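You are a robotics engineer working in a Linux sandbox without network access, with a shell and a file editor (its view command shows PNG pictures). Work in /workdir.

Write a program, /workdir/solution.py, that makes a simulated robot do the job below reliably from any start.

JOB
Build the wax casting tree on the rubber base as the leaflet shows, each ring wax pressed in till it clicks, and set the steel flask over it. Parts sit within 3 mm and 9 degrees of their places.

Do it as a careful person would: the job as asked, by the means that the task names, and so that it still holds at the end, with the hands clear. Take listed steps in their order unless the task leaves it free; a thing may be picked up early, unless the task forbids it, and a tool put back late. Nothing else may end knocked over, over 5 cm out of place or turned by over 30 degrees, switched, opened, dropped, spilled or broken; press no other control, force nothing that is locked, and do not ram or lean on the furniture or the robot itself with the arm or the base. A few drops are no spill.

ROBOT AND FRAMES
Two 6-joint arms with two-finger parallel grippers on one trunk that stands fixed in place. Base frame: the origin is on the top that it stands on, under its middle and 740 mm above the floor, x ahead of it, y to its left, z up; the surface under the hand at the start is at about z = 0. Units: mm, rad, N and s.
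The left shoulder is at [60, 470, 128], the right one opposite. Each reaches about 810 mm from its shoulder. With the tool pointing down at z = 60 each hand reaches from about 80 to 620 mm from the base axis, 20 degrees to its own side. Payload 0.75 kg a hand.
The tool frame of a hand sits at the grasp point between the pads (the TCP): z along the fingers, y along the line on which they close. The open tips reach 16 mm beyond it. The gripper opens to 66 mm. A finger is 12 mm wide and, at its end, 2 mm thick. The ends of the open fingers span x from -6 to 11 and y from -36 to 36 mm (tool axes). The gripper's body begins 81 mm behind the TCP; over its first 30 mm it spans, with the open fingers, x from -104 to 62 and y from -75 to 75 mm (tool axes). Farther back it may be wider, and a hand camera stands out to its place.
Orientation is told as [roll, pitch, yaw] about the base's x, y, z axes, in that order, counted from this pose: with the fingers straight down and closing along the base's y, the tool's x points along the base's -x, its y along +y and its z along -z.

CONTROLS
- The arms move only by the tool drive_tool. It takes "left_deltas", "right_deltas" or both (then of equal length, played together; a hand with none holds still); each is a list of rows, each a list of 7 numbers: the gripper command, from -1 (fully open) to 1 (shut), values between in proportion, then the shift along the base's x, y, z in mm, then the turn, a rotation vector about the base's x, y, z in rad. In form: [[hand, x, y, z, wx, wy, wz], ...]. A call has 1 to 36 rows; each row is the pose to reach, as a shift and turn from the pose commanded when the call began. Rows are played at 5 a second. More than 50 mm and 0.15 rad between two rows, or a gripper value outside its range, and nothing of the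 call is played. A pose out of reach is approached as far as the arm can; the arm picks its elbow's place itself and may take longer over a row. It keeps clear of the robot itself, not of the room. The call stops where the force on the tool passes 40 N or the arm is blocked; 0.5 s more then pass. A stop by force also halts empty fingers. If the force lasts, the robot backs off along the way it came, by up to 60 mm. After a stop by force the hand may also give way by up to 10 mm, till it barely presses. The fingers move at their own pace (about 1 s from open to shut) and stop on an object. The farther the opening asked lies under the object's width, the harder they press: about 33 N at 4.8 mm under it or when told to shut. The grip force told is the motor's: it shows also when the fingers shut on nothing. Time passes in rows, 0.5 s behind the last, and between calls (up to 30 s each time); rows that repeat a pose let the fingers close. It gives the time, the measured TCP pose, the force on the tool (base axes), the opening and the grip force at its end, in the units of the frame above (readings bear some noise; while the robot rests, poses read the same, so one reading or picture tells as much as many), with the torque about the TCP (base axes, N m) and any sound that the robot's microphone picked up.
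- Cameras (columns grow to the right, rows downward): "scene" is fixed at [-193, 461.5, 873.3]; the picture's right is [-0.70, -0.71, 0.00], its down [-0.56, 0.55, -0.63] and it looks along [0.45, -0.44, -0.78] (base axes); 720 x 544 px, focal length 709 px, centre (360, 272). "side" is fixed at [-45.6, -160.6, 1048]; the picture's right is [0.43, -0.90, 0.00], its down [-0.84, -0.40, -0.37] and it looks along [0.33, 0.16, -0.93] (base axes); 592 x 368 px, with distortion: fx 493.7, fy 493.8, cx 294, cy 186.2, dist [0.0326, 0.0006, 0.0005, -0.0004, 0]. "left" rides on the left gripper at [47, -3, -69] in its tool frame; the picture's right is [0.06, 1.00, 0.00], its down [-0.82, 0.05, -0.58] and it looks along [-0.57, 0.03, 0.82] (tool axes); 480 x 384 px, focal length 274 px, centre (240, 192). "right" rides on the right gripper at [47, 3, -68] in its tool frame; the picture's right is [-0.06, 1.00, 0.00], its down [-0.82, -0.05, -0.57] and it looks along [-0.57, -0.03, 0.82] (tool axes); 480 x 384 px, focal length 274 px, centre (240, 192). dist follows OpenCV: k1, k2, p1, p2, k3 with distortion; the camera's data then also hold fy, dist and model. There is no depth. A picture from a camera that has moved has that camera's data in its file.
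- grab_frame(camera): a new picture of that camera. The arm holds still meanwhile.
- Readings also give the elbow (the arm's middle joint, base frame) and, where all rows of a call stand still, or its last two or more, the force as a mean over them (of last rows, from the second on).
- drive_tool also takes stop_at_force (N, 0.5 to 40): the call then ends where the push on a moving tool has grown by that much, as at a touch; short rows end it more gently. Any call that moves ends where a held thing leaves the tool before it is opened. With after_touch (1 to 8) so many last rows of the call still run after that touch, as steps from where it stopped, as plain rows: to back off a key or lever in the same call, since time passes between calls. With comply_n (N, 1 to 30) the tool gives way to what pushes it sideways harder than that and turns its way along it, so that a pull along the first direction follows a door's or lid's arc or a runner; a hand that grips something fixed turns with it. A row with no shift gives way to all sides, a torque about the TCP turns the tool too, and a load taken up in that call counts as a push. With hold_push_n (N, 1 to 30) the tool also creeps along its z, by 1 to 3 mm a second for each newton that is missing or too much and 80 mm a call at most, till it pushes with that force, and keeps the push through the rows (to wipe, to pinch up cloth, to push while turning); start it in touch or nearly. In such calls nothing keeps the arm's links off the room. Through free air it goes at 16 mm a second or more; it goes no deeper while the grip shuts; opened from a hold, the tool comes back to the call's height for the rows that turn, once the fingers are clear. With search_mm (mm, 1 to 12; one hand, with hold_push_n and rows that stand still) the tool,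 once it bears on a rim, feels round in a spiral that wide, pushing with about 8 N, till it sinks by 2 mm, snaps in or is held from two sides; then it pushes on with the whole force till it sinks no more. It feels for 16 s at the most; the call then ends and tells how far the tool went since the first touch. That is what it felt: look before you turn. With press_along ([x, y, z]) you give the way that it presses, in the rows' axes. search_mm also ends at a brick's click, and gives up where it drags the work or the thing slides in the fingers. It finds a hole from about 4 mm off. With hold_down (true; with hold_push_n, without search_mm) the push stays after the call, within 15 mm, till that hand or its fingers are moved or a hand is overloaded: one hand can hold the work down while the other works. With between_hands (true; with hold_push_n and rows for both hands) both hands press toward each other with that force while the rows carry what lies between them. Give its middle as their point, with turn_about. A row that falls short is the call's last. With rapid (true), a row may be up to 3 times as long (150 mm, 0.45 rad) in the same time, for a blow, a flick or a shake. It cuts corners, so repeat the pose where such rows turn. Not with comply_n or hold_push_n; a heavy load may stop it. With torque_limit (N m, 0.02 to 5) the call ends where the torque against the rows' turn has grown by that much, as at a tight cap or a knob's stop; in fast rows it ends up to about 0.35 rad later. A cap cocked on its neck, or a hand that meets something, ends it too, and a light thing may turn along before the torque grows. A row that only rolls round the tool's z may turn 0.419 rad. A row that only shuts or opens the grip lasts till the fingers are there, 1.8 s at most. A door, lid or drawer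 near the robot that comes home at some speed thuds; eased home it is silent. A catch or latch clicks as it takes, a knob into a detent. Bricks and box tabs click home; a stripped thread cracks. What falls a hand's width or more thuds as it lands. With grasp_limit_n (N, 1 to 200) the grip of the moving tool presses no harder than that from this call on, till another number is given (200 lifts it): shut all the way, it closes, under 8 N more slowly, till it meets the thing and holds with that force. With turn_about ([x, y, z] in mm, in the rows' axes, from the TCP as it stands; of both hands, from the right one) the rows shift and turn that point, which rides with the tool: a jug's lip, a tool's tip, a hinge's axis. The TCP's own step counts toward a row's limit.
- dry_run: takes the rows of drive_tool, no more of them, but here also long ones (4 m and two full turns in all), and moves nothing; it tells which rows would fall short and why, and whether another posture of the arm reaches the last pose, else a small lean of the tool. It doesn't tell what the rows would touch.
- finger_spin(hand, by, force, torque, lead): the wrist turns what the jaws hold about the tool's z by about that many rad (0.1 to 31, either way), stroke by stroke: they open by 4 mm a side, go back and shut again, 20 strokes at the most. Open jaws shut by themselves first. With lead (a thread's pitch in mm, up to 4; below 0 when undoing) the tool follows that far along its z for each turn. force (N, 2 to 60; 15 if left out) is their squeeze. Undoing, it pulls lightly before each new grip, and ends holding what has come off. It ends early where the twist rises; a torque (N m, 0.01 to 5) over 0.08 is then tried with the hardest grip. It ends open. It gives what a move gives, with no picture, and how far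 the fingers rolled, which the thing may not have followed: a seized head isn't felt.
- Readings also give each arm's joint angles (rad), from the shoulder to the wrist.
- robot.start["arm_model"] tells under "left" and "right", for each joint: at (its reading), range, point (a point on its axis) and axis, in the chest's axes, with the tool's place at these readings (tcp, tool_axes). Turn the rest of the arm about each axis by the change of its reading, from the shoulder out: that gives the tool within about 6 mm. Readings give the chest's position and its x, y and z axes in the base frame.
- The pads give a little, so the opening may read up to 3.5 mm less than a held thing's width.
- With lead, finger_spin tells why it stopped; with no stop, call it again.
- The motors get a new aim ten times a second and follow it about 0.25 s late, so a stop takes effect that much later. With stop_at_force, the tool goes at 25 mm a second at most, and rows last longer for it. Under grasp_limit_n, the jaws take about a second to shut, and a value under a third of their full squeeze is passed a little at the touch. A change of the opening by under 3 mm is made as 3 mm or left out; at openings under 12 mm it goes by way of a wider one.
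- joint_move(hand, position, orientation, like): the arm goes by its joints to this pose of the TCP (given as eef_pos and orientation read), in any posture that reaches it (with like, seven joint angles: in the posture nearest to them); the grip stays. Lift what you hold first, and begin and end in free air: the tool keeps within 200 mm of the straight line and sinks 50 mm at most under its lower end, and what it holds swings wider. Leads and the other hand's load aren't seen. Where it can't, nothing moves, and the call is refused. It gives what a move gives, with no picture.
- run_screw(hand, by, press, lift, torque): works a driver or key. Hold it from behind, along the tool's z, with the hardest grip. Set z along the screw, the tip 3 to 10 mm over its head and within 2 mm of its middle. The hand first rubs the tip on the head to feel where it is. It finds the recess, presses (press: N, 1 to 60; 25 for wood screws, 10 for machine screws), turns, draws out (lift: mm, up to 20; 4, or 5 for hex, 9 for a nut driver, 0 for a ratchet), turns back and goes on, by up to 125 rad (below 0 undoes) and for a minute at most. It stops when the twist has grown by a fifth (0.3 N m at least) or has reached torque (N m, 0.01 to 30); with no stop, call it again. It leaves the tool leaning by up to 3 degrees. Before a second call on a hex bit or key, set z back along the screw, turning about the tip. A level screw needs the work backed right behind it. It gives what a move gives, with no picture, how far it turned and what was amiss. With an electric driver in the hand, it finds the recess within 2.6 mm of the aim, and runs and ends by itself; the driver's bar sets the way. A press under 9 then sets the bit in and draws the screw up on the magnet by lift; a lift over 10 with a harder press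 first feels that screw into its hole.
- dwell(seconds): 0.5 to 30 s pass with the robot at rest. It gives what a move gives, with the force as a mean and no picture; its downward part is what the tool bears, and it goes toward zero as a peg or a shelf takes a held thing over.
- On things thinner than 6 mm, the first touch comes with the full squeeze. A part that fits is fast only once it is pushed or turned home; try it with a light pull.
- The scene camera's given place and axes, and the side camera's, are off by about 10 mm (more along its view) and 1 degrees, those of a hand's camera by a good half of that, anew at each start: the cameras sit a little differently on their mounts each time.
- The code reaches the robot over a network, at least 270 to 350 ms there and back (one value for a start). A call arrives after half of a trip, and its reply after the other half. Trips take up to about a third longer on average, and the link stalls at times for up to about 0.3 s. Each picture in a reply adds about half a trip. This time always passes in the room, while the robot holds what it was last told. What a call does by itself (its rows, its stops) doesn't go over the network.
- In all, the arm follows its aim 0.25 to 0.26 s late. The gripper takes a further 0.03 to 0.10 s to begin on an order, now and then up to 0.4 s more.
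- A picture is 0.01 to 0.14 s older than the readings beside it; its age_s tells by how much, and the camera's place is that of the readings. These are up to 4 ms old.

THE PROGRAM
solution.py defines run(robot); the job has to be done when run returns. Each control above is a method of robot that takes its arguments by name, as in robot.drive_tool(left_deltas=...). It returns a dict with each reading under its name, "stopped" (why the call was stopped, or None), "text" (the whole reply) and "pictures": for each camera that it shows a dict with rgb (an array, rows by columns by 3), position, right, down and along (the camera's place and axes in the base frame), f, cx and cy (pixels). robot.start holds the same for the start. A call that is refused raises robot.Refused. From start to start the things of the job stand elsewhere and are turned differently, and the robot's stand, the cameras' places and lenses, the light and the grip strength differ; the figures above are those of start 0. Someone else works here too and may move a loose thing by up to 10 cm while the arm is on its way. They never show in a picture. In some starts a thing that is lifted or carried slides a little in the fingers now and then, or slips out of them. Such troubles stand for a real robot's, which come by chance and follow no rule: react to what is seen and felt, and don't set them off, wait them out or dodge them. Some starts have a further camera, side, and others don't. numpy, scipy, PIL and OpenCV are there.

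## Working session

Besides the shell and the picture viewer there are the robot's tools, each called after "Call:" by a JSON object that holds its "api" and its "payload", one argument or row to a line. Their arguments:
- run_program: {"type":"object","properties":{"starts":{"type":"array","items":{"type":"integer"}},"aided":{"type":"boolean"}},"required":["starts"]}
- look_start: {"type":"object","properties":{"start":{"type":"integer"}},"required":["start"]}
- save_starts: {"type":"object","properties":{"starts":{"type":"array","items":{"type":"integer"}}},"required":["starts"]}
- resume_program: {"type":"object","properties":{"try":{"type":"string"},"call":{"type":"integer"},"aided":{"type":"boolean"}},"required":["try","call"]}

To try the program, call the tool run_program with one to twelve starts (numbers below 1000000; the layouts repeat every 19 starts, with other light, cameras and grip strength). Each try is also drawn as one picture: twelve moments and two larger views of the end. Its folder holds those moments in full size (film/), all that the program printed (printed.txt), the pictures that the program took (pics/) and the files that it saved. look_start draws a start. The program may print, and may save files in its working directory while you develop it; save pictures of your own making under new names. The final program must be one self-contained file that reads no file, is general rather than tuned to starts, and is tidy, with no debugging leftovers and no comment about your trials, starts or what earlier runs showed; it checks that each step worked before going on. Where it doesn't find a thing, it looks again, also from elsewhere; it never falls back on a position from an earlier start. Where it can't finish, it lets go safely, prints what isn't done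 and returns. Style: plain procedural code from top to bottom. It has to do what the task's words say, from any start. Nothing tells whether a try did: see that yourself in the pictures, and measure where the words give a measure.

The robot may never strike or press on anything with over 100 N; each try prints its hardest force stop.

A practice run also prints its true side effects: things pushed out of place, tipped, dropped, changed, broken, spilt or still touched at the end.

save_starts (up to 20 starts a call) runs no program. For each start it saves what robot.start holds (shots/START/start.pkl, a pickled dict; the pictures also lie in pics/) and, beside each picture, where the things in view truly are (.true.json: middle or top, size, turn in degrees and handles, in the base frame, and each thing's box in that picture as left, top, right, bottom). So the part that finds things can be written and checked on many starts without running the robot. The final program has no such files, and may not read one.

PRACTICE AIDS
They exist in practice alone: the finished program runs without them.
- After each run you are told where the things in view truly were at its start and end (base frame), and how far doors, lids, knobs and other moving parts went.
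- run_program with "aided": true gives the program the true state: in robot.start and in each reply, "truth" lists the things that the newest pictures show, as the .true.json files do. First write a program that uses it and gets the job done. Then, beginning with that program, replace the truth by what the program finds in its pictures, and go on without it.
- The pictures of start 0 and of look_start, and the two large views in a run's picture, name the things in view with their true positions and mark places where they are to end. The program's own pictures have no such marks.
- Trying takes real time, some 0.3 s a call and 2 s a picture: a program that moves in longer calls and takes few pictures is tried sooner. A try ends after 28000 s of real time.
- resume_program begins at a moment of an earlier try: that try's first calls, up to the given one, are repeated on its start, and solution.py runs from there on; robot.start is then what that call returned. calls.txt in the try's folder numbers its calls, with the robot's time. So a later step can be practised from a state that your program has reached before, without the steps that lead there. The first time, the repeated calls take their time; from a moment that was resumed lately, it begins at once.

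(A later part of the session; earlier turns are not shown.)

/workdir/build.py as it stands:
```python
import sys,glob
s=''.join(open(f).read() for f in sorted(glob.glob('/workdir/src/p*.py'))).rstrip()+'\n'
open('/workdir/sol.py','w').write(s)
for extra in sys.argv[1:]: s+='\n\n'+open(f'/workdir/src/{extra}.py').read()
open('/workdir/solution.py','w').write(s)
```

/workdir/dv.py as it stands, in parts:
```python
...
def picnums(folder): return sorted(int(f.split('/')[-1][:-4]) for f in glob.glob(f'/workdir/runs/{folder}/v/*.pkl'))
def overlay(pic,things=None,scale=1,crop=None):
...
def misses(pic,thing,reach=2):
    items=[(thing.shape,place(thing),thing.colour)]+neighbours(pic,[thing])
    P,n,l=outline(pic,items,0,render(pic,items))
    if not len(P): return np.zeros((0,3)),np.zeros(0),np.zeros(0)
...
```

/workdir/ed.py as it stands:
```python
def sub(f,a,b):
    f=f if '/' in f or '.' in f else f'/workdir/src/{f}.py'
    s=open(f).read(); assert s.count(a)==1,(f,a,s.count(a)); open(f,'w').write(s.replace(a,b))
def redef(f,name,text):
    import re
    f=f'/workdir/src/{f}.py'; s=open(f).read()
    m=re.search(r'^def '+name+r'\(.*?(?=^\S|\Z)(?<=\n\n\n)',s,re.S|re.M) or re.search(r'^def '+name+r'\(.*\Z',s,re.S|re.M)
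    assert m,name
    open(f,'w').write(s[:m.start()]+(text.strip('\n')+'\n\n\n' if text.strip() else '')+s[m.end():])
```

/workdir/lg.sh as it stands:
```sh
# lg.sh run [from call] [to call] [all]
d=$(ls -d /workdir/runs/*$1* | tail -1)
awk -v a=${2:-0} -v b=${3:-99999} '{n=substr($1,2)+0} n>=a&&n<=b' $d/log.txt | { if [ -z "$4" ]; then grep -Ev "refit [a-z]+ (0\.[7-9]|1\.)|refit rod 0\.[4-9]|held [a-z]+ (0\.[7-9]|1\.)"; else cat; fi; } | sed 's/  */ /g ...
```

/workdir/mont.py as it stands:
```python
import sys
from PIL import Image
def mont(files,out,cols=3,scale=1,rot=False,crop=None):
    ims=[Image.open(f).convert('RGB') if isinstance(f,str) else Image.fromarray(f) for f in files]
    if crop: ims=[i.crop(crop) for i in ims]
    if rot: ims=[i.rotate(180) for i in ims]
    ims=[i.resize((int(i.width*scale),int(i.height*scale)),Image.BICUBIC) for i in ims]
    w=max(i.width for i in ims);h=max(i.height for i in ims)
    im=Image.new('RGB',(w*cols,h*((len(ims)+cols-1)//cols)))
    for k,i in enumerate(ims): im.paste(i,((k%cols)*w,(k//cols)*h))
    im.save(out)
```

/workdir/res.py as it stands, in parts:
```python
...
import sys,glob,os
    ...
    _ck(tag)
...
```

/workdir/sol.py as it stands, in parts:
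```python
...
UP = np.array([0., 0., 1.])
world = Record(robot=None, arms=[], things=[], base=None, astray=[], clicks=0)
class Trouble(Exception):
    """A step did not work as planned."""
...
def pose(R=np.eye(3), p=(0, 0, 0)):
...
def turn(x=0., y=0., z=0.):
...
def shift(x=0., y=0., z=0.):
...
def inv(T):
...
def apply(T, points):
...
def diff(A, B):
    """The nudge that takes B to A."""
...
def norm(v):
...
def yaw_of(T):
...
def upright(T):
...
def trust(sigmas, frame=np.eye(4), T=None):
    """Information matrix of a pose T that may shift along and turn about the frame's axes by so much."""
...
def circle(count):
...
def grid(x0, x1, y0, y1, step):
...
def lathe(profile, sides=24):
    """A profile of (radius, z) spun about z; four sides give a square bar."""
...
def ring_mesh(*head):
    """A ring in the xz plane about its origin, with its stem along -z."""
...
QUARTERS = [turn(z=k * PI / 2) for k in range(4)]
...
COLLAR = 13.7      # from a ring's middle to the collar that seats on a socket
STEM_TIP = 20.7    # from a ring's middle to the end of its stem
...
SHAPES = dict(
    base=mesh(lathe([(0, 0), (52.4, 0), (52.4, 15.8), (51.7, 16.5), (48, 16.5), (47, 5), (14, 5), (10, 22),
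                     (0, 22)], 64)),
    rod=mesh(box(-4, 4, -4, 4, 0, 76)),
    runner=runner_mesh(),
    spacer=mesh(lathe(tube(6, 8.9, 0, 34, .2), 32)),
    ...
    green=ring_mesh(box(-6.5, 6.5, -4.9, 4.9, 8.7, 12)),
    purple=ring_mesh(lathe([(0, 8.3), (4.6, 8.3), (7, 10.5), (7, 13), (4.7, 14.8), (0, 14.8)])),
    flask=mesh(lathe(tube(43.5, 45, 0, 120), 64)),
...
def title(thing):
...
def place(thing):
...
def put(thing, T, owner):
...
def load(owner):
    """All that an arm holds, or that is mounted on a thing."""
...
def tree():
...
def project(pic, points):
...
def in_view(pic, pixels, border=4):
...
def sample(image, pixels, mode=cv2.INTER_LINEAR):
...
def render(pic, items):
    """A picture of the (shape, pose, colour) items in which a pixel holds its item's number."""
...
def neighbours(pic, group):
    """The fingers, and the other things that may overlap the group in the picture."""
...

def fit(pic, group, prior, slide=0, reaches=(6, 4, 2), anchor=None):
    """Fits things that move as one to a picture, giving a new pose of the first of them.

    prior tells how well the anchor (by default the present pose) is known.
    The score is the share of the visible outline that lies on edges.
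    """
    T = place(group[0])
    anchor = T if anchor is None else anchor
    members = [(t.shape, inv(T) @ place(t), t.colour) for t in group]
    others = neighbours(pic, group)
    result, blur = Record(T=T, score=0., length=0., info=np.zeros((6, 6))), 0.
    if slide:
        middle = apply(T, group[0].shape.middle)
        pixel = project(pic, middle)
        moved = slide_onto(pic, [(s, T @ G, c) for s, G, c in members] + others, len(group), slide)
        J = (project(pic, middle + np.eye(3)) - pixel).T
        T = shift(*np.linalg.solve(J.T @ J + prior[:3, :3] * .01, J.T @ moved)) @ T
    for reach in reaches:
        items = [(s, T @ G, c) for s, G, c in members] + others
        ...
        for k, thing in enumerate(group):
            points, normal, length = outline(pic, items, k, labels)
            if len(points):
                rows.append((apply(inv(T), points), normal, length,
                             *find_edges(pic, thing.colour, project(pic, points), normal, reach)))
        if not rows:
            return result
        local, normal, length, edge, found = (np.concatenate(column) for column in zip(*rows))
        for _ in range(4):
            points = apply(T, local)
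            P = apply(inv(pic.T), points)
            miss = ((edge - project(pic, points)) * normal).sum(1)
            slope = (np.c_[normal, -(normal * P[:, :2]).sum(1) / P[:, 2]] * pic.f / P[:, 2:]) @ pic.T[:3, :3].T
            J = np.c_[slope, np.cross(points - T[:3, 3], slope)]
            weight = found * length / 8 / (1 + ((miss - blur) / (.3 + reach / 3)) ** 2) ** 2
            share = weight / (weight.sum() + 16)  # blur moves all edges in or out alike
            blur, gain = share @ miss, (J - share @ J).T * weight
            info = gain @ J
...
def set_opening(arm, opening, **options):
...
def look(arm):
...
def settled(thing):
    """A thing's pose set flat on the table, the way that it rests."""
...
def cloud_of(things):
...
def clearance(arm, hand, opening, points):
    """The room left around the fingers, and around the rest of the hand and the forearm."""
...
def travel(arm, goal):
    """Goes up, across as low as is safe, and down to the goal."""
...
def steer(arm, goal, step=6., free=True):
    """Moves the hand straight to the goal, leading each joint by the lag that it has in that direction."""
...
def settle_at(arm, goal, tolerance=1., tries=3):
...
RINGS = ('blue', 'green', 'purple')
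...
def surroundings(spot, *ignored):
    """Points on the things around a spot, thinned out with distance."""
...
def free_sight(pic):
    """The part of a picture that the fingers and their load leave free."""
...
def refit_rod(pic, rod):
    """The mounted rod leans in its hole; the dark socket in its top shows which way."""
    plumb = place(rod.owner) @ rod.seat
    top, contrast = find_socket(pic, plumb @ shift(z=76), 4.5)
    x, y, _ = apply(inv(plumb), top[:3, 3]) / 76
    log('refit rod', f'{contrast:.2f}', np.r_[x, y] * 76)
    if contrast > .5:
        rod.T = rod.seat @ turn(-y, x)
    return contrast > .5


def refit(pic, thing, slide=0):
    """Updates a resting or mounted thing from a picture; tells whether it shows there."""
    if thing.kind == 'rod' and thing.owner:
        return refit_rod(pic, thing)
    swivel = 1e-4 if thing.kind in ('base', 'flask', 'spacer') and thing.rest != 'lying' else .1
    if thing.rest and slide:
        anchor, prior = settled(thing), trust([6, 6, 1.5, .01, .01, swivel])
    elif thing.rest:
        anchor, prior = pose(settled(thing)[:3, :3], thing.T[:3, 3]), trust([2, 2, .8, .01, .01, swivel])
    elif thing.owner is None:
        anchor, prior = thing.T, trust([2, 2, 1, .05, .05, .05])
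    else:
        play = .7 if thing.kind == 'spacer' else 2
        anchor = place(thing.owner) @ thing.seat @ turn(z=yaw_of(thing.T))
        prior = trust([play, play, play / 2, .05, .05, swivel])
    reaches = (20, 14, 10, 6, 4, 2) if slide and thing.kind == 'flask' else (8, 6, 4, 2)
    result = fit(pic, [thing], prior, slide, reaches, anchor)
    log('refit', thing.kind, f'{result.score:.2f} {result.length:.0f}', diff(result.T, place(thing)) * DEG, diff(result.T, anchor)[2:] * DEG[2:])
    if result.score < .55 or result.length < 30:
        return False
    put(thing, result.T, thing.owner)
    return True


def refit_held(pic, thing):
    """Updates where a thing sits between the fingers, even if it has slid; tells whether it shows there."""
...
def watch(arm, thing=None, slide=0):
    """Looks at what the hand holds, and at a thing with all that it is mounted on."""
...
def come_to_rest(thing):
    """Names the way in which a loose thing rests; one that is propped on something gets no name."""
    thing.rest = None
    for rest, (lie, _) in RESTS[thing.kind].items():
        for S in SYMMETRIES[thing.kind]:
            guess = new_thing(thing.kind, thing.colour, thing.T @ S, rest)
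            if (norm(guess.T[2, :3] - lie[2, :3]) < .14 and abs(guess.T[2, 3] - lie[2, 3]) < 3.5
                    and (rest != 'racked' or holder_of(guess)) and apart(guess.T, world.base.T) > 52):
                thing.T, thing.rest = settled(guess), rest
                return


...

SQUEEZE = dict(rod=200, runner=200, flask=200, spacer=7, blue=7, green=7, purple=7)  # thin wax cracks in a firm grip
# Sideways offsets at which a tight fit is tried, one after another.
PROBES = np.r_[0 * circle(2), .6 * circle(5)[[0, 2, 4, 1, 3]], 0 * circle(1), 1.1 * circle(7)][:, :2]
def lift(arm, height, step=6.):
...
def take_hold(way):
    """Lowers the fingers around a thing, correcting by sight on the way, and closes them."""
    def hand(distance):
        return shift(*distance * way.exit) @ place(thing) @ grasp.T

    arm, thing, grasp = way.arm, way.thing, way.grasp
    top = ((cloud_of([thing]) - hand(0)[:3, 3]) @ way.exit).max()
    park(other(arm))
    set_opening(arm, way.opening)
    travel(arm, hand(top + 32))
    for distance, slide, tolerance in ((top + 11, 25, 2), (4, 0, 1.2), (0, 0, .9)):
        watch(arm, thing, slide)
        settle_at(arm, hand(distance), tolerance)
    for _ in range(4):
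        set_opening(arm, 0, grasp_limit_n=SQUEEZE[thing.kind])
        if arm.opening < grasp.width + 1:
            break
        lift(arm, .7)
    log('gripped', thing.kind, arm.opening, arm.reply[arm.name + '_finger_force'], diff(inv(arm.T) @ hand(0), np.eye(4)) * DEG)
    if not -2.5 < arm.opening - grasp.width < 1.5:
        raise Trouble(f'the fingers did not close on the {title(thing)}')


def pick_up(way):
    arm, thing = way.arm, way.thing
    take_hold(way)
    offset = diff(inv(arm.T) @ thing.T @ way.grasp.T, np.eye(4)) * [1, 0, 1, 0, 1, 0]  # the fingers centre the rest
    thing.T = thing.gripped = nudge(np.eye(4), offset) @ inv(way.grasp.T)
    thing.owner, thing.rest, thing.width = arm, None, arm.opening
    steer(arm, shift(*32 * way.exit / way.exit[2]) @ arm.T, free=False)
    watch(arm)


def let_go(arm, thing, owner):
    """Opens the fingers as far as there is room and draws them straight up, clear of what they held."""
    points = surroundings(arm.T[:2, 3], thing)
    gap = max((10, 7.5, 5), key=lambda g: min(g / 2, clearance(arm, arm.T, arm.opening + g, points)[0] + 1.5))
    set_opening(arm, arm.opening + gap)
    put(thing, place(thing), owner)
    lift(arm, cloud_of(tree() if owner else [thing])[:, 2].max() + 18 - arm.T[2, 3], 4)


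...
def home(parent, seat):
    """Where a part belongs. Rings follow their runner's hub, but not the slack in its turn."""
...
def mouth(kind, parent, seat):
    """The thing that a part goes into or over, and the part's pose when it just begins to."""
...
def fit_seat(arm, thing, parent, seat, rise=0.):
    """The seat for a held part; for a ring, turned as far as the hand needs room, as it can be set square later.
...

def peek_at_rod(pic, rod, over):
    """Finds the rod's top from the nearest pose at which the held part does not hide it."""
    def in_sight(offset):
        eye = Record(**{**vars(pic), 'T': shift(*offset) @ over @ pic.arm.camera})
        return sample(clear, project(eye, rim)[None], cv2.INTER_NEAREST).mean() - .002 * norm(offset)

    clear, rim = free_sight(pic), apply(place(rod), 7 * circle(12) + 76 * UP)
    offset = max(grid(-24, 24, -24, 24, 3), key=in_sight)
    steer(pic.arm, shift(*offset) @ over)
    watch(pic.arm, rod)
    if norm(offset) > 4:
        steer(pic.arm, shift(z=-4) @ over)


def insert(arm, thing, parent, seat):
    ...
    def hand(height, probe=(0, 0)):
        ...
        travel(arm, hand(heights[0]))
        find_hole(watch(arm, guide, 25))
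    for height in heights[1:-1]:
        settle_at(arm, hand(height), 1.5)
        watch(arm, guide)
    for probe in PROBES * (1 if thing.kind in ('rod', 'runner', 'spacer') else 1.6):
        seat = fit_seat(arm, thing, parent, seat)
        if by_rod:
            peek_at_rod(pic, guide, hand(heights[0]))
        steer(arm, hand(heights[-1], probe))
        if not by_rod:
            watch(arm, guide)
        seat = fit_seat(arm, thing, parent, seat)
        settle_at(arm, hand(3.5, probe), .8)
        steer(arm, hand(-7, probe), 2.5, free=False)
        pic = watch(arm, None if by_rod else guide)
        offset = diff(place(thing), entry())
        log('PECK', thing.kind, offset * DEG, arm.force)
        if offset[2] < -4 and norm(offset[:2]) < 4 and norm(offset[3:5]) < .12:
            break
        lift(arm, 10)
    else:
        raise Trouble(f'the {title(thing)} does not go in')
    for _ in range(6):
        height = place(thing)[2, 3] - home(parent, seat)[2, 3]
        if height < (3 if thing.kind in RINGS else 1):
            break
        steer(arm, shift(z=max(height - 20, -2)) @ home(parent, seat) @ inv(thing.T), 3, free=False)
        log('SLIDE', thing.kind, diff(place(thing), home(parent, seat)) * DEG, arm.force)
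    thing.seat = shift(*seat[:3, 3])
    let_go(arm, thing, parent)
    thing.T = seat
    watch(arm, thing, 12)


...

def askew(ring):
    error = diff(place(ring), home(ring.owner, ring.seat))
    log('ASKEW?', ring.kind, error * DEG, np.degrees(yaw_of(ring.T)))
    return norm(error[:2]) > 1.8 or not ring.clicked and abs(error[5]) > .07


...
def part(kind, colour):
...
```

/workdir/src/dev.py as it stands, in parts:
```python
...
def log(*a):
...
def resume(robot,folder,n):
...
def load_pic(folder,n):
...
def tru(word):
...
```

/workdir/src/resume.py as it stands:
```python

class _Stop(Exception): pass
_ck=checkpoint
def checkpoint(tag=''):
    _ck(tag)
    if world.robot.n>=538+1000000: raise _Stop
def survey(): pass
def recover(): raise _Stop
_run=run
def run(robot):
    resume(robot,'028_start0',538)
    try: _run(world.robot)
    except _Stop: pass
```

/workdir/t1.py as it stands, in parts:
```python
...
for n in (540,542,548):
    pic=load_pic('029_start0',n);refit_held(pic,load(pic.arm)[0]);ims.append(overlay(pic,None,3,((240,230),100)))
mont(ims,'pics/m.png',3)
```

View /workdir/pics/m.png

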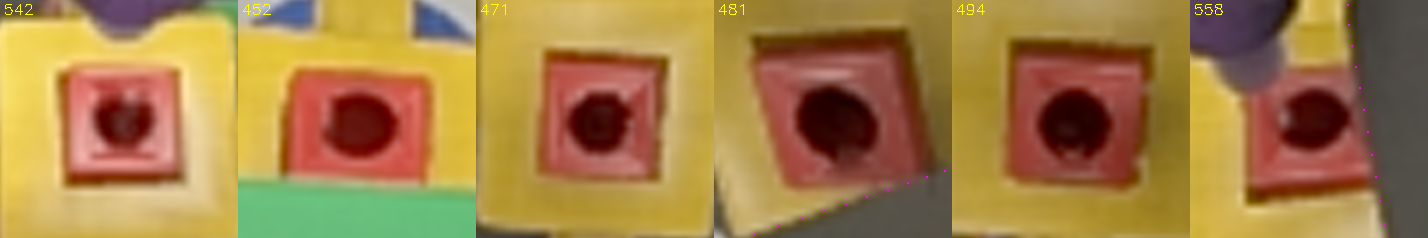

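```bash
cd /workdir && cat > /tmp/b.py <<'E'
from dv import *
import dv
dv.log=lambda *a:0
ims=[];SHAPES['purple']=ring_mesh(lathe([(0,10.6),(7.3,10.6),(6,14),(0,14)]))
c=[]
for f in ('025_start0','026_start0','027_start0','028_start0'):
  for n in picnums(f):
    name,d,png,w,truth=pickle.load(open(f'/workdir/runs/{f}/v/{n}.pkl','rb'));unstrip(w)
    p=part('purple','purple');e=apply(inv(place(p)),d['T'][:3,3]);pic=Record(**d,rgb=np.zeros((384,480,3)))
    if in_view(pic,project(pic,place(p)[:3,3]),30) and norm(e)<200: c.append((round(abs(e[2])/norm(e),2),round(norm(e)),f,n))
print([(a,b,n) for a,b,f,n in sorted(c)[:12]])
for _,d,f,n in sorted(c)[:6]:
    pic=load_pic(f,n);p=part('purple','purple')
    if p.owner: refit_held(pic,p)
    else: refit(pic,p,10)
    pic.rgb=((pic.rgb/255.)**.7*255).astype(np.uint8)
    r=int(24*274/d);ims.append(cv2.resize(overlay(pic,None,round(200/r),(apply(place(p),[0,0,-2]),r)),(400,400)))
mont(ims[:6],'pics/m.png',3)
E
./py /tmp/b.py
```

```text
[(np.float64(0.4), 148, 509), (np.float64(0.45), 120, 512), (np.float64(0.49), 100, 521), (np.float64(0.49), 105, 515), (np.float64(0.5), 101, 519), (np.float64(0.68), 120, 529), (np.float64(0.74), 84, 558), (np.float64(0.74), 84, 563), (np.float64(0.78), 86, 550), (np.float64(0.78), 86, 555), (np.float64(0.78), 101, 531), (np.float64(0.86), 88, 533)]
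```

View /workdir/pics/m.png

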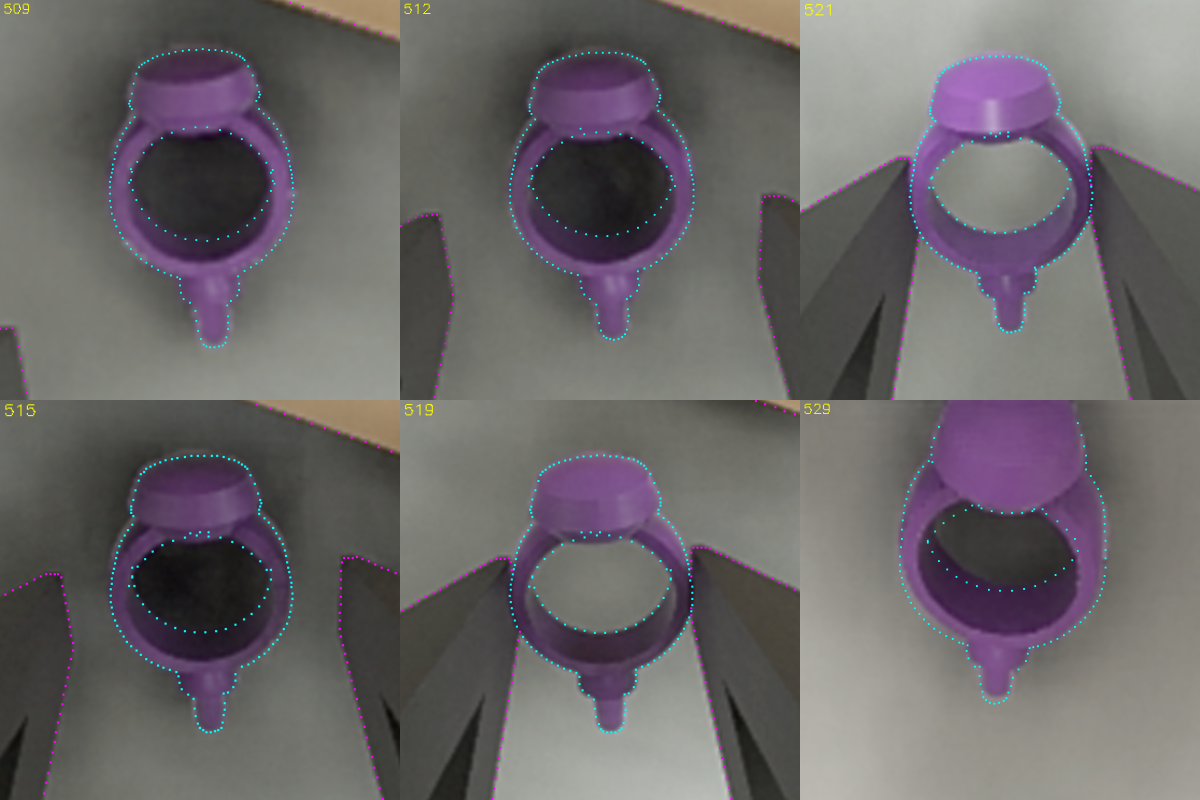

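```bash
cd /workdir && cat > /tmp/a.py <<'E'
from dv import *
import dv
dv.log=lambda *a:0
data=[];mk=lambda x:ring_mesh(lathe([(0,x[5]),(x[4],x[5]),(x[0],x[1]),(x[2],x[3]),(0,x[3])]))
x=np.array([7.1,10.5,6,14.3,4.8,8.6]);SHAPES['purple']=mk(x)
for f,n in [('028_start0',k) for k in (512,515,519,521,531,533,538,550,555)]+[('032_start0',540),('032_start0',547),('029_start0',548)]:
    pic=load_pic(f,n);p=part('purple','purple')
    if p.owner: refit_held(pic,p)
    else: refit(pic,p)
    data.append((pic,p,list(world.things),place(p)))
def cost(x,show=False):
    sh=mk(x);c=[]
    for pic,p,th,T0 in data:
        world.things=th;p.shape=sh
        r=fit(pic,[p],trust([5,5,5,.2,.2,.2]),0,(3,2));put(p,r.T,p.owner)
        P,m,s=misses(pic,p,3);c.append(np.minimum(abs(m-np.median(m)),1.5).mean())
        tr=[t for t in pic.truth if 'purple' in t['name']][0]
        if show: print(pic.n,f'{r.score:.2f}',diff(r.T,T0)*DEG,round(np.median(m),2),apply(r.T,[0,0,-3])-tr['centre'],round(np.degrees(np.arccos(r.T[2,2]))-tr.get('tilt',0),1),round(np.degrees(yaw_of(r.T))-tr['yaw'],1))
    return np.mean(c)
c=cost(x)
for st in (.4,.2,.1):
    for _ in range(2):
        for i in range(6):
            for s in (st,-st):
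                y=x.copy();y[i]+=s;d=cost(y)
                if d<c: x,c=y,d;break
    print(x,c)
cost(x,True)
for n in (540,542):
  pic=load_pic('032_start0',n);print([(t['name'][:6],t['centre'],t.get('tilt')) for t in pic.truth if t['name'][:3] in('rub','red','yel','pur')])
E
./py /tmp/a.py
```

```text
[ 7.1 10.5  6.  13.9  5.2  8.2] 0.3691105531160122
[ 7.3 10.5  6.  13.9  5.4  8.2] 0.3516811176345764
[ 7.3 10.6  6.  13.9  5.4  8.2] 0.3505550623182441
512 0.91 [ 0.37  0.12 -1.31  1.25 -0.74 -0.11] 0.0 [ 5.53  1.84 -3.13] 1.0 0.0
515 0.86 [ 0.32  0.04 -1.22  0.52 -1.77  0.17] -0.01 [ 5.73  1.89 -3.32] 1.7 -0.1
519 0.92 [-0.27 -0.1   0.25  0.29 -1.3   0.06] -0.11 [ 4.6   1.05 -2.39] 1.8 -0.3
521 0.97 [ 0.03  0.17 -0.01 -1.54  0.87  0.07] -0.07 [ 4.43 -0.68 -3.19] 1.8 0.6
531 0.99 [-0.05  0.01 -0.33  0.41 -8.07 -1.31] 0.1 [ 2.54  1.   -2.34] -0.3 -0.1
533 0.98 [ 0.02 -0.53 -0.81 -0.71 -8.1  -1.36] 0.0 [ 2.5   0.58 -2.41] 0.7 -0.2
538 0.92 [ 0.07 -1.26 -1.29 -1.89 -4.71 -1.13] -0.01 [ 3.07  0.   -3.77] 0.8 -0.3
550 0.94 [ 0.04  0.11  0.27  0.5   0.05 -0.36] -0.03 [ 2.84  0.58 -1.56] 1.4 180.2
555 0.87 [ 0.14  0.25  0.43  0.31  0.24 -0.78] -0.04 [ 1.76  0.7  -1.25] 0.5 180.5
540 0.89 [ 1.55 -0.6  -1.99  0.27  1.07 -7.52] -0.02 [ 4.22  0.62 -0.67] 1.3 -180.7
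547 0.91 [ 0.03  0.06  0.12 -0.09  0.77 -0.7 ] -0.08 [ 3.64  0.08 -0.35] 0.6 -179.5
548 0.88 [ 0.06  0.26  0.59 -0.08  0.52  0.51] 0.08 [ 2.67  1.26 -1.71] 0.9 180.7
[('rubber', [222.0, 22.0, 11.0], 0), ('red sp', [222.0, 22.0, 44.0], 0), ('red wa', [223.0, 21.0, 51.0], 0), ('yellow', [223.0, 22.0, 74.0], 0), ('purple', [222.0, 23.0, 137.0], 1)]
[('rubber', [222.0, 22.0, 11.0], 0), ('red sp', [222.0, 22.0, 44.0], 0), ('red wa', [223.0, 21.0, 51.0], 0), ('yellow', [223.0, 22.0, 74.0], 0), ('purple', [219.0, 25.0, 127.0], 1)]
```

```bash
cd /workdir && cat > /tmp/e.py <<'E'
from ed import *
sub('p1',"lathe([(0, 8.3), (4.6, 8.3), (7, 10.5), (7, 13), (4.7, 14.8), (0, 14.8)])","lathe([(0, 8.3), (5.3, 8.3), (7.25, 10.55), (6, 13.95), (0, 13.95)])")
sub('p7','''    if thing.rest and slide:
        anchor, prior = settled(thing), trust([6, 6, 1.5, .01, .01, swivel])
    elif thing.rest:
        anchor, prior = pose(settled(thing)[:3, :3], thing.T[:3, 3]), trust([2, 2, .8, .01, .01, swivel])
''','''    if thing.rest:
        rock = .14 if thing.kind == 'purple' else .01  # it lies on a round head
        anchor = settled(thing) if slide else pose(settled(thing)[:3, :3], thing.T[:3, 3])
        prior = trust([*((6, 6, 1.5) if slide else (2, 2, .8)), .01, rock, swivel], upright(anchor))
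''')
redef('p8','peek_at_rod','''def peek_at_rod(pic, rod, over):
    """Finds the rod's top from the nearest pose at which the held part does not hide it."""
    def in_sight(offset):
        eye = Record(**{**vars(pic), 'T': shift(*offset) @ over @ pic.arm.camera})
        return sample(clear, project(eye, rim)[None], cv2.INTER_NEAREST).mean() - .002 * norm(offset)

    clear = free_sight(pic)
    rim = apply(place(rod), (4 if load(pic.arm)[0].kind in RINGS else 7) * circle(12) + 76 * UP)
    steer(pic.arm, shift(*max(grid(-27, 27, -27, 27, 1.5), key=in_sight)) @ over)
    watch(pic.arm, rod)
''')
sub('p8',"peek_at_rod(pic, guide, hand(heights[0]))","peek_at_rod(pic, guide, hand(14))")
sub('p7','''norm(guess.T[2, :3] - lie[2, :3]) < .14 and''','''norm(guess.T[2, :3] - lie[2, :3]) < .2 and''')
E
./py /tmp/e.py && python3 res.py 028 538
```

```text
028_start0 538
```

Call:
{"api": "resume_program", "payload": {
  "try": "028_start0",
  "call": 538,
  "aided": true
}}

```text
start 0: the program ran to its end; ended at 1031 s after 31 calls; force stops 0; side effects: none; picture: runs/033_start0/film.png
truly, at the start (base frame, mm): rubber sprue base middle [222.0, 23.0, 11.0], turned -16.0 degrees; red sprue rod middle [360.0, 120.0, 42.0], turned -90.0 degrees; orange wax runner middle [100.0, 189.0, 6.0], turned 65.0 degrees; red wax spacer middle [405.0, -145.0, 17.0], turned 177.0 degrees; yellow wax runner middle [442.0, 409.0, 6.0], turned -158.0 degrees; steel casting flask middle [372.0, -364.0, 60.0], turned -162.0 degrees; blue ring wax middle [270.0, 310.0, 25.0], turned 0.0 degrees; blue ring wax middle [270.0, 270.0, 25.0], turned 0.0 degrees; blue ring wax middle [270.0, 230.0, 25.0], turned 0.0 degrees; blue ring wax middle [270.0, 190.0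, 25.0], turned 0.0 degrees; green ring wax middle [247.0, -87.0, 4.0], turned 140.0 degrees; green ring wax middle [416.0, -50.0, 4.0], turned -109.0 degrees; green ring wax middle [116.0, -90.0, 4.0], turned 36.0 degrees; green ring wax middle [407.0, 3.0, 4.0], turned -64.0 degrees; purple ring wax middle [311.0, -221.0, 5.0], turned -68.0 degrees; casting leaflet middle [586.0, 73.0, 133.0], turned -84.0 degrees
truly, at the end (base frame, mm): rubber sprue base middle [222.0, 22.0, 11.0], turned -15.0 degrees; red sprue rod middle [223.0, 22.0, 44.0], turned 75.0 degrees; orange wax runner middle [223.0, 22.0, 28.0], turned -15.0 degrees; red wax spacer middle [223.0, 22.0, 51.0], turned -158.0 degrees; yellow wax runner middle [223.0, 21.0, 74.0], turned 166.0 degrees; steel casting flask middle [372.0, -364.0, 60.0], turned -162.0 degrees; blue ring wax middle [230.0, 48.0, 43.0], turned -16.0 degrees; blue ring wax middle [249.0, 15.0, 43.0], turned -14.0 degrees; blue ring wax middle [196.0, 29.0, 43.0], turned 164.0 degrees; blue ring wax middle [215.0, -5.0, 43.0], turned -16.0 degrees; green ring wax middle [229.0, 48.0, 89.0], turned -6.0 degrees; green ring wax middle [216.0, -5.0, 89.0], turned -15.0 degrees; green ring wax middle [244.0, -3.0, 22.0], turned 23.0 degrees; green ring wax middle [196.0, 28.0, 89.0], turned -11.0 degrees; purple ring wax middle [223.0, 21.0, 94.0], turned 102.0 degrees; casting leaflet middle [586.0, 73.0, 133.0], turned -84.0 degrees
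Setback: the purple ring does not show where it was.
```

```bash
cd /workdir && ./lg.sh 033 0 999 ; tail -8 runs/033*/replies.txt | cut -c1-120 ; python3 show.py 033 $(ls runs/033*/v | sed 's/.pkl//' | sort -n | tail -8| paste -sd,) 1.7 105 4
```

```text
#538 CHECKPOINT survey real 0s sim 0s
#538 SEAT 0 12 -0.04
#548 slid? 0.21 0.77 5.7
#548 SLID
#548 PECK purple [-0.25 0.23 -2.34 19.36 -5.97 -0.64] [-1. -1.7 5.5]
#549 SEAT 0.7 14 0.00
#552 SEAT 0.7 14 0.00
#557 PECK purple [0.08 -0.69 -4.76 -0.47 -1.62 -0.38] [-0.2 0. 5.7]
#560 refit purple 0.69 100 [0.95 -1.96 0.21 0.71 -1.72 0.38] [0.21 0.71 -1.72 0.38]
#560 CHECKPOINT mounted real 61s sim 1013s
#563 refit rod 0.37 [-2.8 -3.04]
#563 refit purple 0.55 183 [-0.74 -0.16 0.23 -0.42 1.98 -0.66] [0.44 0.29 0.26 -0.66]
#563 refit purple 0.59 179 [-0.05 -0. -0.01 -0.06 0.21 -0.85] [0.43 0.24 0.47 -0.85]
#563 ASKEW? purple [0.36 -0.74 0.42 -0.07 0.96 86.62] 86.61890934735464
#566 refit purple 0.57 179 [-3.9 -1.03 0.07 0.72 -1.93 0.67] [0.52 0.96 -1.45 0.65]
#569 refit purple 0.53 205 [-0.08 0.12 0.22 -0.04 0.42 1.78] [0.74 0.92 -1.03 1.76]
#569 SETBACK the purple ring does not show where it was
#569 CHECKPOINT setback real 74s sim 1030s
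#558 t1009.9 drive {'left_deltas': 2} [207.5, 24.0, 98.4] F[-0.6, 1.1, 1.5] o24.9 g0.1 
#559 t1013.4 drive {'left_deltas': 13} [207.8, 25.1, 140.5] F[1.5, -0.1, -5.9] o24.9 g0.0 
#561 t1018.3 drive {'left_deltas': 16} [222.4, 19.5, 160.5] F[-0.3, -1.6, 5.0] o24.9 g0.0 
#562 t1021.2 drive {'left_deltas': 2} [222.0, 19.6, 157.2] F[-2.1, 7.5, -1.1] o2.2 g0.1 
#564 t1024.5 drive {'left_deltas': 2} [222.0, 19.6, 157.1] F[-0.6, 3.5, -1.2] o24.2 g0.1 
#565 t1026.0 drive {'left_deltas': 3} [222.1, 17.9, 163.1] F[-4.8, 12.6, -4.1] o24.2 g0.1 
#567 t1029.0 drive {'left_deltas': 7} [225.2, 17.6, 135.6] F[-0.9, 3.9, 1.8] o24.2 g0.1 
#568 t1030.4 drive {'left_deltas': 3} [223.8, 18.5, 135.9] F[6.5, -15.5, 1.3] o24.2 g0.1 
```

View /workdir/pics/m.png

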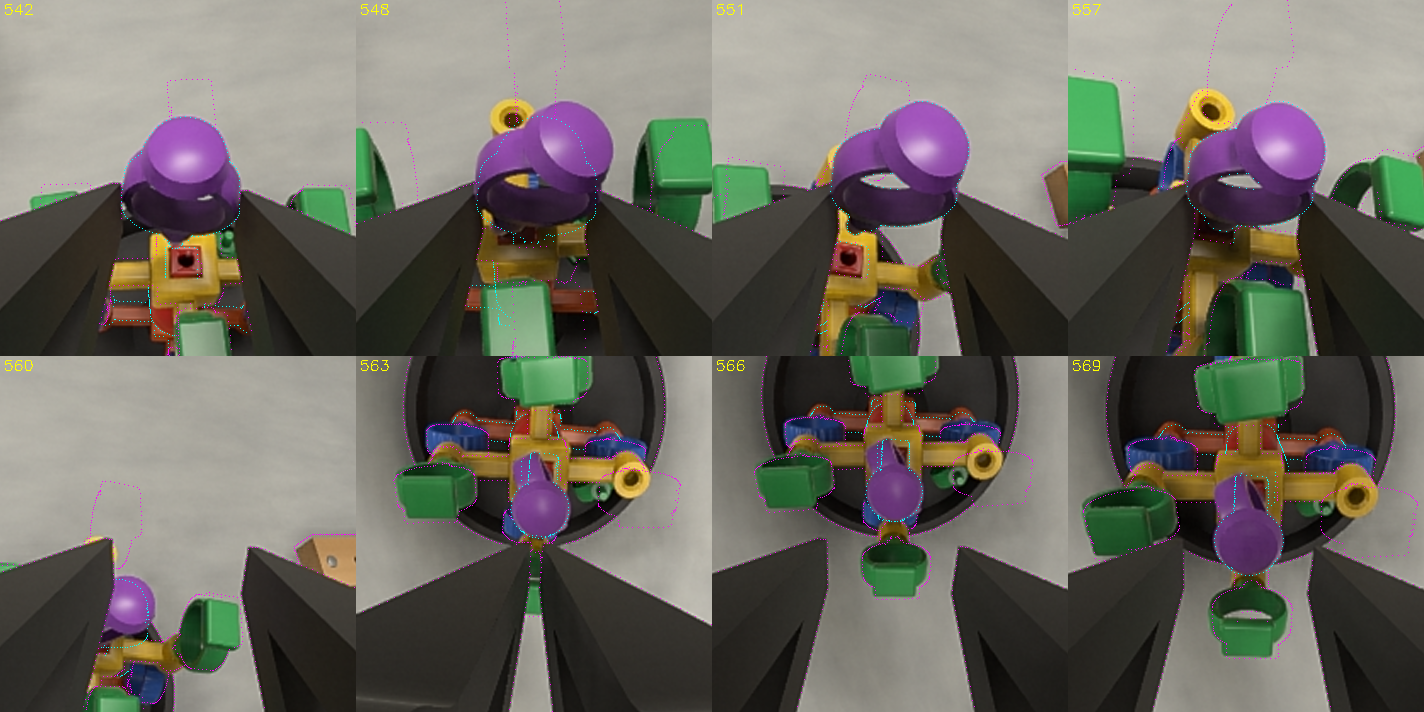

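```bash
cd /workdir && cat > src/e1.py <<'E'
def run(robot):
    resume(robot,'028_start0',538)
    p=part('purple','purple');arm=p.owner;rod=part('rod','red');seat=shift(z=76+COLLAR)@QUARTERS[1]
    seat=fit_seat(arm,p,rod,seat,33)
    entry=lambda:mouth('purple',rod,seat)[1]
    hand=lambda h:shift(z=h)@entry()@inv(p.T)
    travel(arm,hand(30));pic=watch(arm,world.base,25);peek_at_rod(pic,rod,hand(14))
    steer(arm,hand(8));settle_at(arm,hand(3.5),.8)
    G=hand(0)
    for h in (3.5,1.5,0,-1.5,-3,-4.5,-6):
        if h<3: steer(arm,shift(z=h)@G,2.5,free=False)
        pic=look(arm);refit_held(pic,p)
        log('STEP',h,diff(arm.T,G)[:3],diff(place(p),entry())*DEG,'tip',apply(place(p),[0,0,-STEM_TIP])-apply(place(rod),[0,0,76]),arm.force[2],arm.opening,tru('purple'),tru('sprue rod'))
E
python3 build.py dev e1
```

```text
(no output)
```

Call:
{"api": "resume_program", "payload": {
  "try": "028_start0",
  "call": 538,
  "aided": true
}}

```text
start 0: the program ran to its end; ended at 1003 s after 20 calls; force stops 0; side effects: tree dome is still touched; picture: runs/034_start0/film.png
truly, at the start (base frame, mm): rubber sprue base middle [222.0, 23.0, 11.0], turned -16.0 degrees; red sprue rod middle [360.0, 120.0, 42.0], turned -90.0 degrees; orange wax runner middle [100.0, 189.0, 6.0], turned 65.0 degrees; red wax spacer middle [405.0, -145.0, 17.0], turned 177.0 degrees; yellow wax runner middle [442.0, 409.0, 6.0], turned -158.0 degrees; steel casting flask middle [372.0, -364.0, 60.0], turned -162.0 degrees; blue ring wax middle [270.0, 310.0, 25.0], turned 0.0 degrees; blue ring wax middle [270.0, 270.0, 25.0], turned 0.0 degrees; blue ring wax middle [270.0, 230.0, 25.0], turned 0.0 degrees; blue ring wax middle [270.0, 190.0, 25.0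], turned 0.0 degrees; green ring wax middle [247.0, -87.0, 4.0], turned 140.0 degrees; green ring wax middle [416.0, -50.0, 4.0], turned -109.0 degrees; green ring wax middle [116.0, -90.0, 4.0], turned 36.0 degrees; green ring wax middle [407.0, 3.0, 4.0], turned -64.0 degrees; purple ring wax middle [311.0, -221.0, 5.0], turned -68.0 degrees; casting leaflet middle [586.0, 73.0, 133.0], turned -84.0 degrees
truly, at the end (base frame, mm): rubber sprue base middle [222.0, 22.0, 11.0], turned -15.0 degrees; red sprue rod middle [223.0, 22.0, 44.0], turned 77.0 degrees; orange wax runner middle [223.0, 21.0, 28.0], turned -15.0 degrees; red wax spacer middle [223.0, 21.0, 51.0], turned -157.0 degrees; yellow wax runner middle [223.0, 22.0, 74.0], turned 169.0 degrees; steel casting flask middle [372.0, -364.0, 60.0], turned -162.0 degrees; blue ring wax middle [229.0, 48.0, 43.0], turned -16.0 degrees; blue ring wax middle [249.0, 15.0, 43.0], turned -13.0 degrees; blue ring wax middle [196.0, 28.0, 43.0], turned 164.0 degrees; blue ring wax middle [216.0, -5.0, 43.0], turned -15.0 degrees; green ring wax middle [228.0, 49.0, 89.0], turned -3.0 degrees; green ring wax middle [217.0, -5.0, 89.0], turned -12.0 degrees; green ring wax middle [244.0, -3.0, 22.0], turned 23.0 degrees; green ring wax middle [196.0, 27.0, 89.0], turned -8.0 degrees; purple ring wax middle [223.0, 22.0, 94.0], turned 67.0 degrees; casting leaflet middle [586.0, 73.0, 133.0], turned -84.0 degrees
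```

```bash
cd /workdir && grep STEP runs/034*/log.txt | sed 's/  */ /g;s/\.0,/,/g' ; python3 show.py 034 $(ls runs/034*/v | sed 's/.pkl/r/' | sort -n | tail -8| paste -sd,) 3 58 4
```

```text
#546 STEP 3.5 [0.05 0.36 3.8 ] [ 0.75 0.09 2.99 -0.65 -0.57 -6.28] tip [ 0.94 -0.06 2.99] 1.6 21.8 [([222, 22, 103.0], 68, 0)] [([222, 22, 44.0], 77, 0)]
#548 STEP 1.5 [-0.87 -1.49 2.41] [-0.14 -1.78 1.6 -0.66 -0.84 -7.06] tip [ 0.14 -1.94 1.6 ] 4.4 21.8 [([222, 21, 102.0], 67, 0)] [([222, 22, 44.0], 77, 0)]
#550 STEP 0 [-0.18 0.8 -0.77] [ 0.52 0.51 -1.61 -0.45 -0.25 -6.43] tip [ 0.59 0.44 -1.61] 2.1 21.8 [([223, 23, 99.0], 68, 1)] [([223, 22, 44.0], 76, 1)]
#552 STEP -1.5 [ 0.34 1.13 -0.53] [ 0.97 0.86 -1.41 -0.28 0.32 -6.49] tip [ 0.84 0.86 -1.41] 1.4 21.8 [([223, 23, 99.0], 68, 0)] [([223, 22, 44.0], 75, 1)]
#554 STEP -3 [ 0.43 -0.1 -4.26] [ 1.18 -0.4 -5.13 -0.38 -0.23 -6.27] tip [ 1.25 -0.44 -5.12] 2.6 21.8 [([223, 22, 95.0], 68, 1)] [([222, 22, 44.0], 76, 0)]
#556 STEP -4.5 [-0.08 -0.52 -4.97] [ 0.73 -0.87 -5.74 -0.54 -0.99 -6.66] tip [ 1.07 -0.99 -5.73] 2.9 21.8 [([223, 21, 94.0], 67, 1)] [([222, 22, 44.0], 76, 0)]
#558 STEP -6 [ 0.04 -0.32 -5.74] [ 0.88 -0.68 -6.43 -0.76 -1.69 -6.75] tip [ 1.47 -0.89 -6.42] 4.2 21.8 [([223, 22, 94.0], 67, 0)] [([223, 22, 44.0], 76, 0)]
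```

View /workdir/pics/m.png

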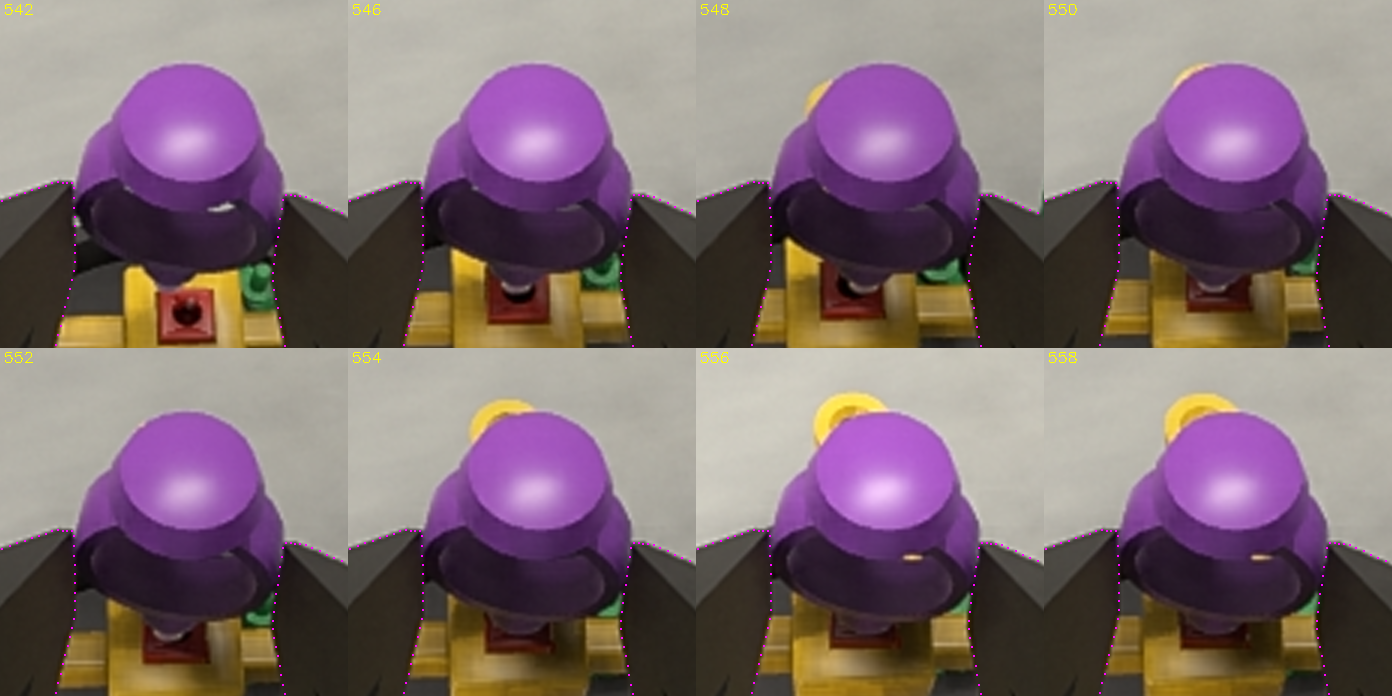

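```bash
cd /workdir && cat > /tmp/e.py <<'E'
from ed import *
redef('p5','settle_at','''def settle_at(arm, goal, tolerance=1., tries=3, **how):
    for _ in range(tries):
        steer(arm, goal, **how)
        if norm(diff(arm.T, goal) * [1, 1, .6, 30, 30, 30]) < tolerance:
            break
''')
sub('p8','''        steer(arm, hand(-7, probe), 2.5, free=False)
''','''        if thing.kind in RINGS:
            settle_at(arm, hand(-2.5, probe), 1, step=2, free=False)
        steer(arm, hand(-6.5, probe), 2.5, free=False)
''')
sub('p8','''    thing.T = seat
    watch''','''    thing.T = thing.seat @ turn(z=yaw_of(thing.T))
    watch''')
sub('p8',"offset[2] < -4 and","offset[2] < -3.5 and")
redef('p8','let_go','''def let_go(arm, thing, owner):
    """Opens the fingers as far as there is room and draws them straight up, clear of what they held."""
    points, width = surroundings(arm.T[:2, 3], thing), max(arm.opening, thing.width)
    gap = max((10, 7.5, 5), key=lambda g: min(g / 2, clearance(arm, arm.T, width + g, points)[0] + 1.5))
    set_opening(arm, width + gap)
    put(thing, place(thing), owner)
    lift(arm, cloud_of(tree() if owner else [thing])[:, 2].max() + 18 - arm.T[2, 3], 4)
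''')
sub('p8','''        raise Trouble(f'the fingers did not close on the {title(thing)}')
''','''        raise Trouble(f'the fingers did not close on the {title(thing)}')
    if frail:
        set_opening(arm, 0, grasp_limit_n=12)
    thing.width = arm.opening
''')
sub('p8',"thing.owner, thing.rest, thing.width = arm, None, arm.opening","thing.owner, thing.rest = arm, None")
sub('p8','''    for _ in range(4):
        set_opening(arm, 0, grasp_limit_n=SQUEEZE[thing.kind])''','''    frail = thing.kind in RINGS + ('spacer',)  # thin wax cracks in a firm or hasty grip
    for _ in range(4):
        set_opening(arm, 0, grasp_limit_n=7 if frail else 200)''')
sub('p8',"SQUEEZE = dict(rod=200, runner=200, flask=200, spacer=7, blue=7, green=7, purple=7)  # thin wax cracks in a firm grip\n","")
redef('p8','askew','''def askew(ring):
    error = diff(place(ring), home(ring.owner, ring.seat))
    log('ASKEW?', ring.kind, error * DEG, np.degrees(yaw_of(ring.T)))
    return norm(error[:2]) > 1.8 or not ring.clicked and abs(ring.T[1, 0]) > .06
''')
redef('p7','refit','''def cover(pic, thing):
    """The share of a thing's visible pixels that have its colour; None if it is all but hidden."""
    drawn = render(pic, [(thing.shape, place(thing), thing.colour)] + neighbours(pic, [thing])) == 1
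    return (pic.masks[thing.colour][drawn] > .3).mean() if drawn.sum() > 100 and thing.colour in pic.masks else None


def refit(pic, thing, slide=0):
    """Updates a resting or mounted thing from a picture; tells whether it shows there."""
    swivel = 1e-4 if thing.kind in ('base', 'flask', 'spacer') and thing.rest != 'lying' else .1
    reaches = (20, 14, 10, 6, 4, 2) if slide and thing.kind == 'flask' else (8, 6, 4, 2)
    if thing.rest:
        rock = .14 if thing.kind == 'purple' else .01  # it lies on a round head
        anchor = settled(thing) if slide else pose(settled(thing)[:3, :3], thing.T[:3, 3])
        prior = trust([*((6, 6, 1.5) if slide else (2, 2, .8)), .01, rock, swivel], upright(anchor))
    elif thing.owner is None:
        anchor, prior = thing.T, trust([2, 2, 1, .05, .05, .05])
    elif thing.kind == 'rod':
        return refit_rod(pic, thing)
    else:
        play = .7 if thing.kind == 'spacer' else 2
        anchor = place(thing.owner) @ thing.seat @ turn(z=yaw_of(thing.T))
        prior = trust([play, play, play / 2, .05, .05, swivel])
    result = fit(pic, [thing], prior, slide, reaches, anchor)
    if thing.owner and thing.kind in RINGS and not thing.clicked and result.score < .75:
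        for T in [anchor @ turn(z=a) for a in np.arange(-1.4, 1.5, .4)]:
            result = max(result, fit(pic, [thing], prior, slide, reaches, T, T), key=lambda r: r.score)
    log('refit', thing.kind, f'{result.score:.2f} {result.length:.0f}', diff(result.T, place(thing)) * DEG, diff(result.T, anchor)[2:] * DEG[2:])
    if result.score < .55 or result.length < 30:
        return bool(thing.owner) and (cover(pic, thing) or 0) > .8
    put(thing, result.T, thing.owner)
    return True
''')
sub('p2',"def fit(pic, group, prior, slide=0, reaches=(6, 4, 2), anchor=None):","def fit(pic, group, prior, slide=0, reaches=(6, 4, 2), anchor=None, start=None):")
sub('p2','''    others = neighbours(pic, group)
''','''    others, T = neighbours(pic, group), T if start is None else start
''')
sub('p7','''    plumb = place(rod.owner) @ rod.seat
''','''    if any(t.kind in RINGS for t in load(rod)):
        return True
    plumb = place(rod.owner) @ rod.seat
''')
E
./py /tmp/e.py && python3 res.py 028 538
```

```text
028_start0 538
```

Call:
{"api": "resume_program", "payload": {
  "try": "028_start0",
  "call": 538,
  "aided": true
}}

```text
start 0: the program ran to its end; ended at 1039 s after 33 calls; force stops 0; side effects: tree dome is still touched; picture: runs/035_start0/film.png
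truly, at the start (base frame, mm): rubber sprue base middle [222.0, 23.0, 11.0], turned -16.0 degrees; red sprue rod middle [360.0, 120.0, 42.0], turned -90.0 degrees; orange wax runner middle [100.0, 189.0, 6.0], turned 65.0 degrees; red wax spacer middle [405.0, -145.0, 17.0], turned 177.0 degrees; yellow wax runner middle [442.0, 409.0, 6.0], turned -158.0 degrees; steel casting flask middle [372.0, -364.0, 60.0], turned -162.0 degrees; blue ring wax middle [270.0, 310.0, 25.0], turned 0.0 degrees; blue ring wax middle [270.0, 270.0, 25.0], turned 0.0 degrees; blue ring wax middle [270.0, 230.0, 25.0], turned 0.0 degrees; blue ring wax middle [270.0, 190.0, 25.0], turned 0.0 degrees; green ring wax middle [247.0, -87.0, 4.0], turned 140.0 degrees; green ring wax middle [416.0, -50.0, 4.0], turned -109.0 degrees; green ring wax middle [116.0, -90.0, 4.0], turned 36.0 degrees; green ring wax middle [407.0, 3.0, 4.0], turned -64.0 degrees; purple ring wax middle [311.0, -221.0, 5.0], turned -68.0 degrees; casting leaflet middle [586.0, 73.0, 133.0], turned -84.0 degrees
truly, at the end (base frame, mm): rubber sprue base middle [222.0, 22.0, 11.0], turned -15.0 degrees; orange wax runner middle [223.0, 21.0, 28.0], turned -15.0 degrees; red wax spacer middle [223.0, 21.0, 51.0], turned -157.0 degrees; yellow wax runner middle [223.0, 21.0, 74.0], turned 168.0 degrees; steel casting flask middle [372.0, -364.0, 60.0], turned -162.0 degrees; blue ring wax middle [230.0, 48.0, 43.0], turned -16.0 degrees; blue ring wax middle [249.0, 14.0, 43.0], turned -13.0 degrees; blue ring wax middle [196.0, 28.0, 43.0], turned 164.0 degrees; blue ring wax middle [216.0, -5.0, 43.0], turned -15.0 degrees; green ring wax middle [228.0, 48.0, 89.0], turned -4.0 degrees; green ring wax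 middle [217.0, -5.0, 89.0], turned -13.0 degrees; green ring wax middle [244.0, -3.0, 22.0], turned 23.0 degrees; green ring wax middle [196.0, 27.0, 89.0], turned -10.0 degrees; purple ring wax middle [222.0, 22.0, 95.0], turned 70.0 degrees; casting leaflet middle [586.0, 73.0, 133.0], turned -84.0 degrees
Setback: the arm cannot follow a straight line there.
```

```bash
cd /workdir && ./lg.sh 035
```

```text
#538 CHECKPOINT survey real 0s sim 0s
#538 SEAT 0 12 -0.04
#551 slid? 0.60 0.69 1.6
#551 held purple 0.60 240 [1.52 -0.07 0.63 -0.02 -0.4 0.66]
#551 PECK purple [-0.42 -1.69 -5.36 0.31 0.97 0.19] [-2. 6.9 4.3]
#554 CHECKPOINT mounted real 37s sim 1003s
#557 ASKEW? purple [0.04 -0.66 0.45 0.32 0.58 81.82] 81.81263265267992
#569 gripped purple 13.3 6.2 [3.05 -1.18 -1.97 0.41 0.36 0.06]
#571 STRAIGHTEN [-0.17 -0.07 -0. -0. 0. 97.71]
#571 SETBACK the arm cannot follow a straight line there
#571 CHECKPOINT setback real 64s sim 1038s
```

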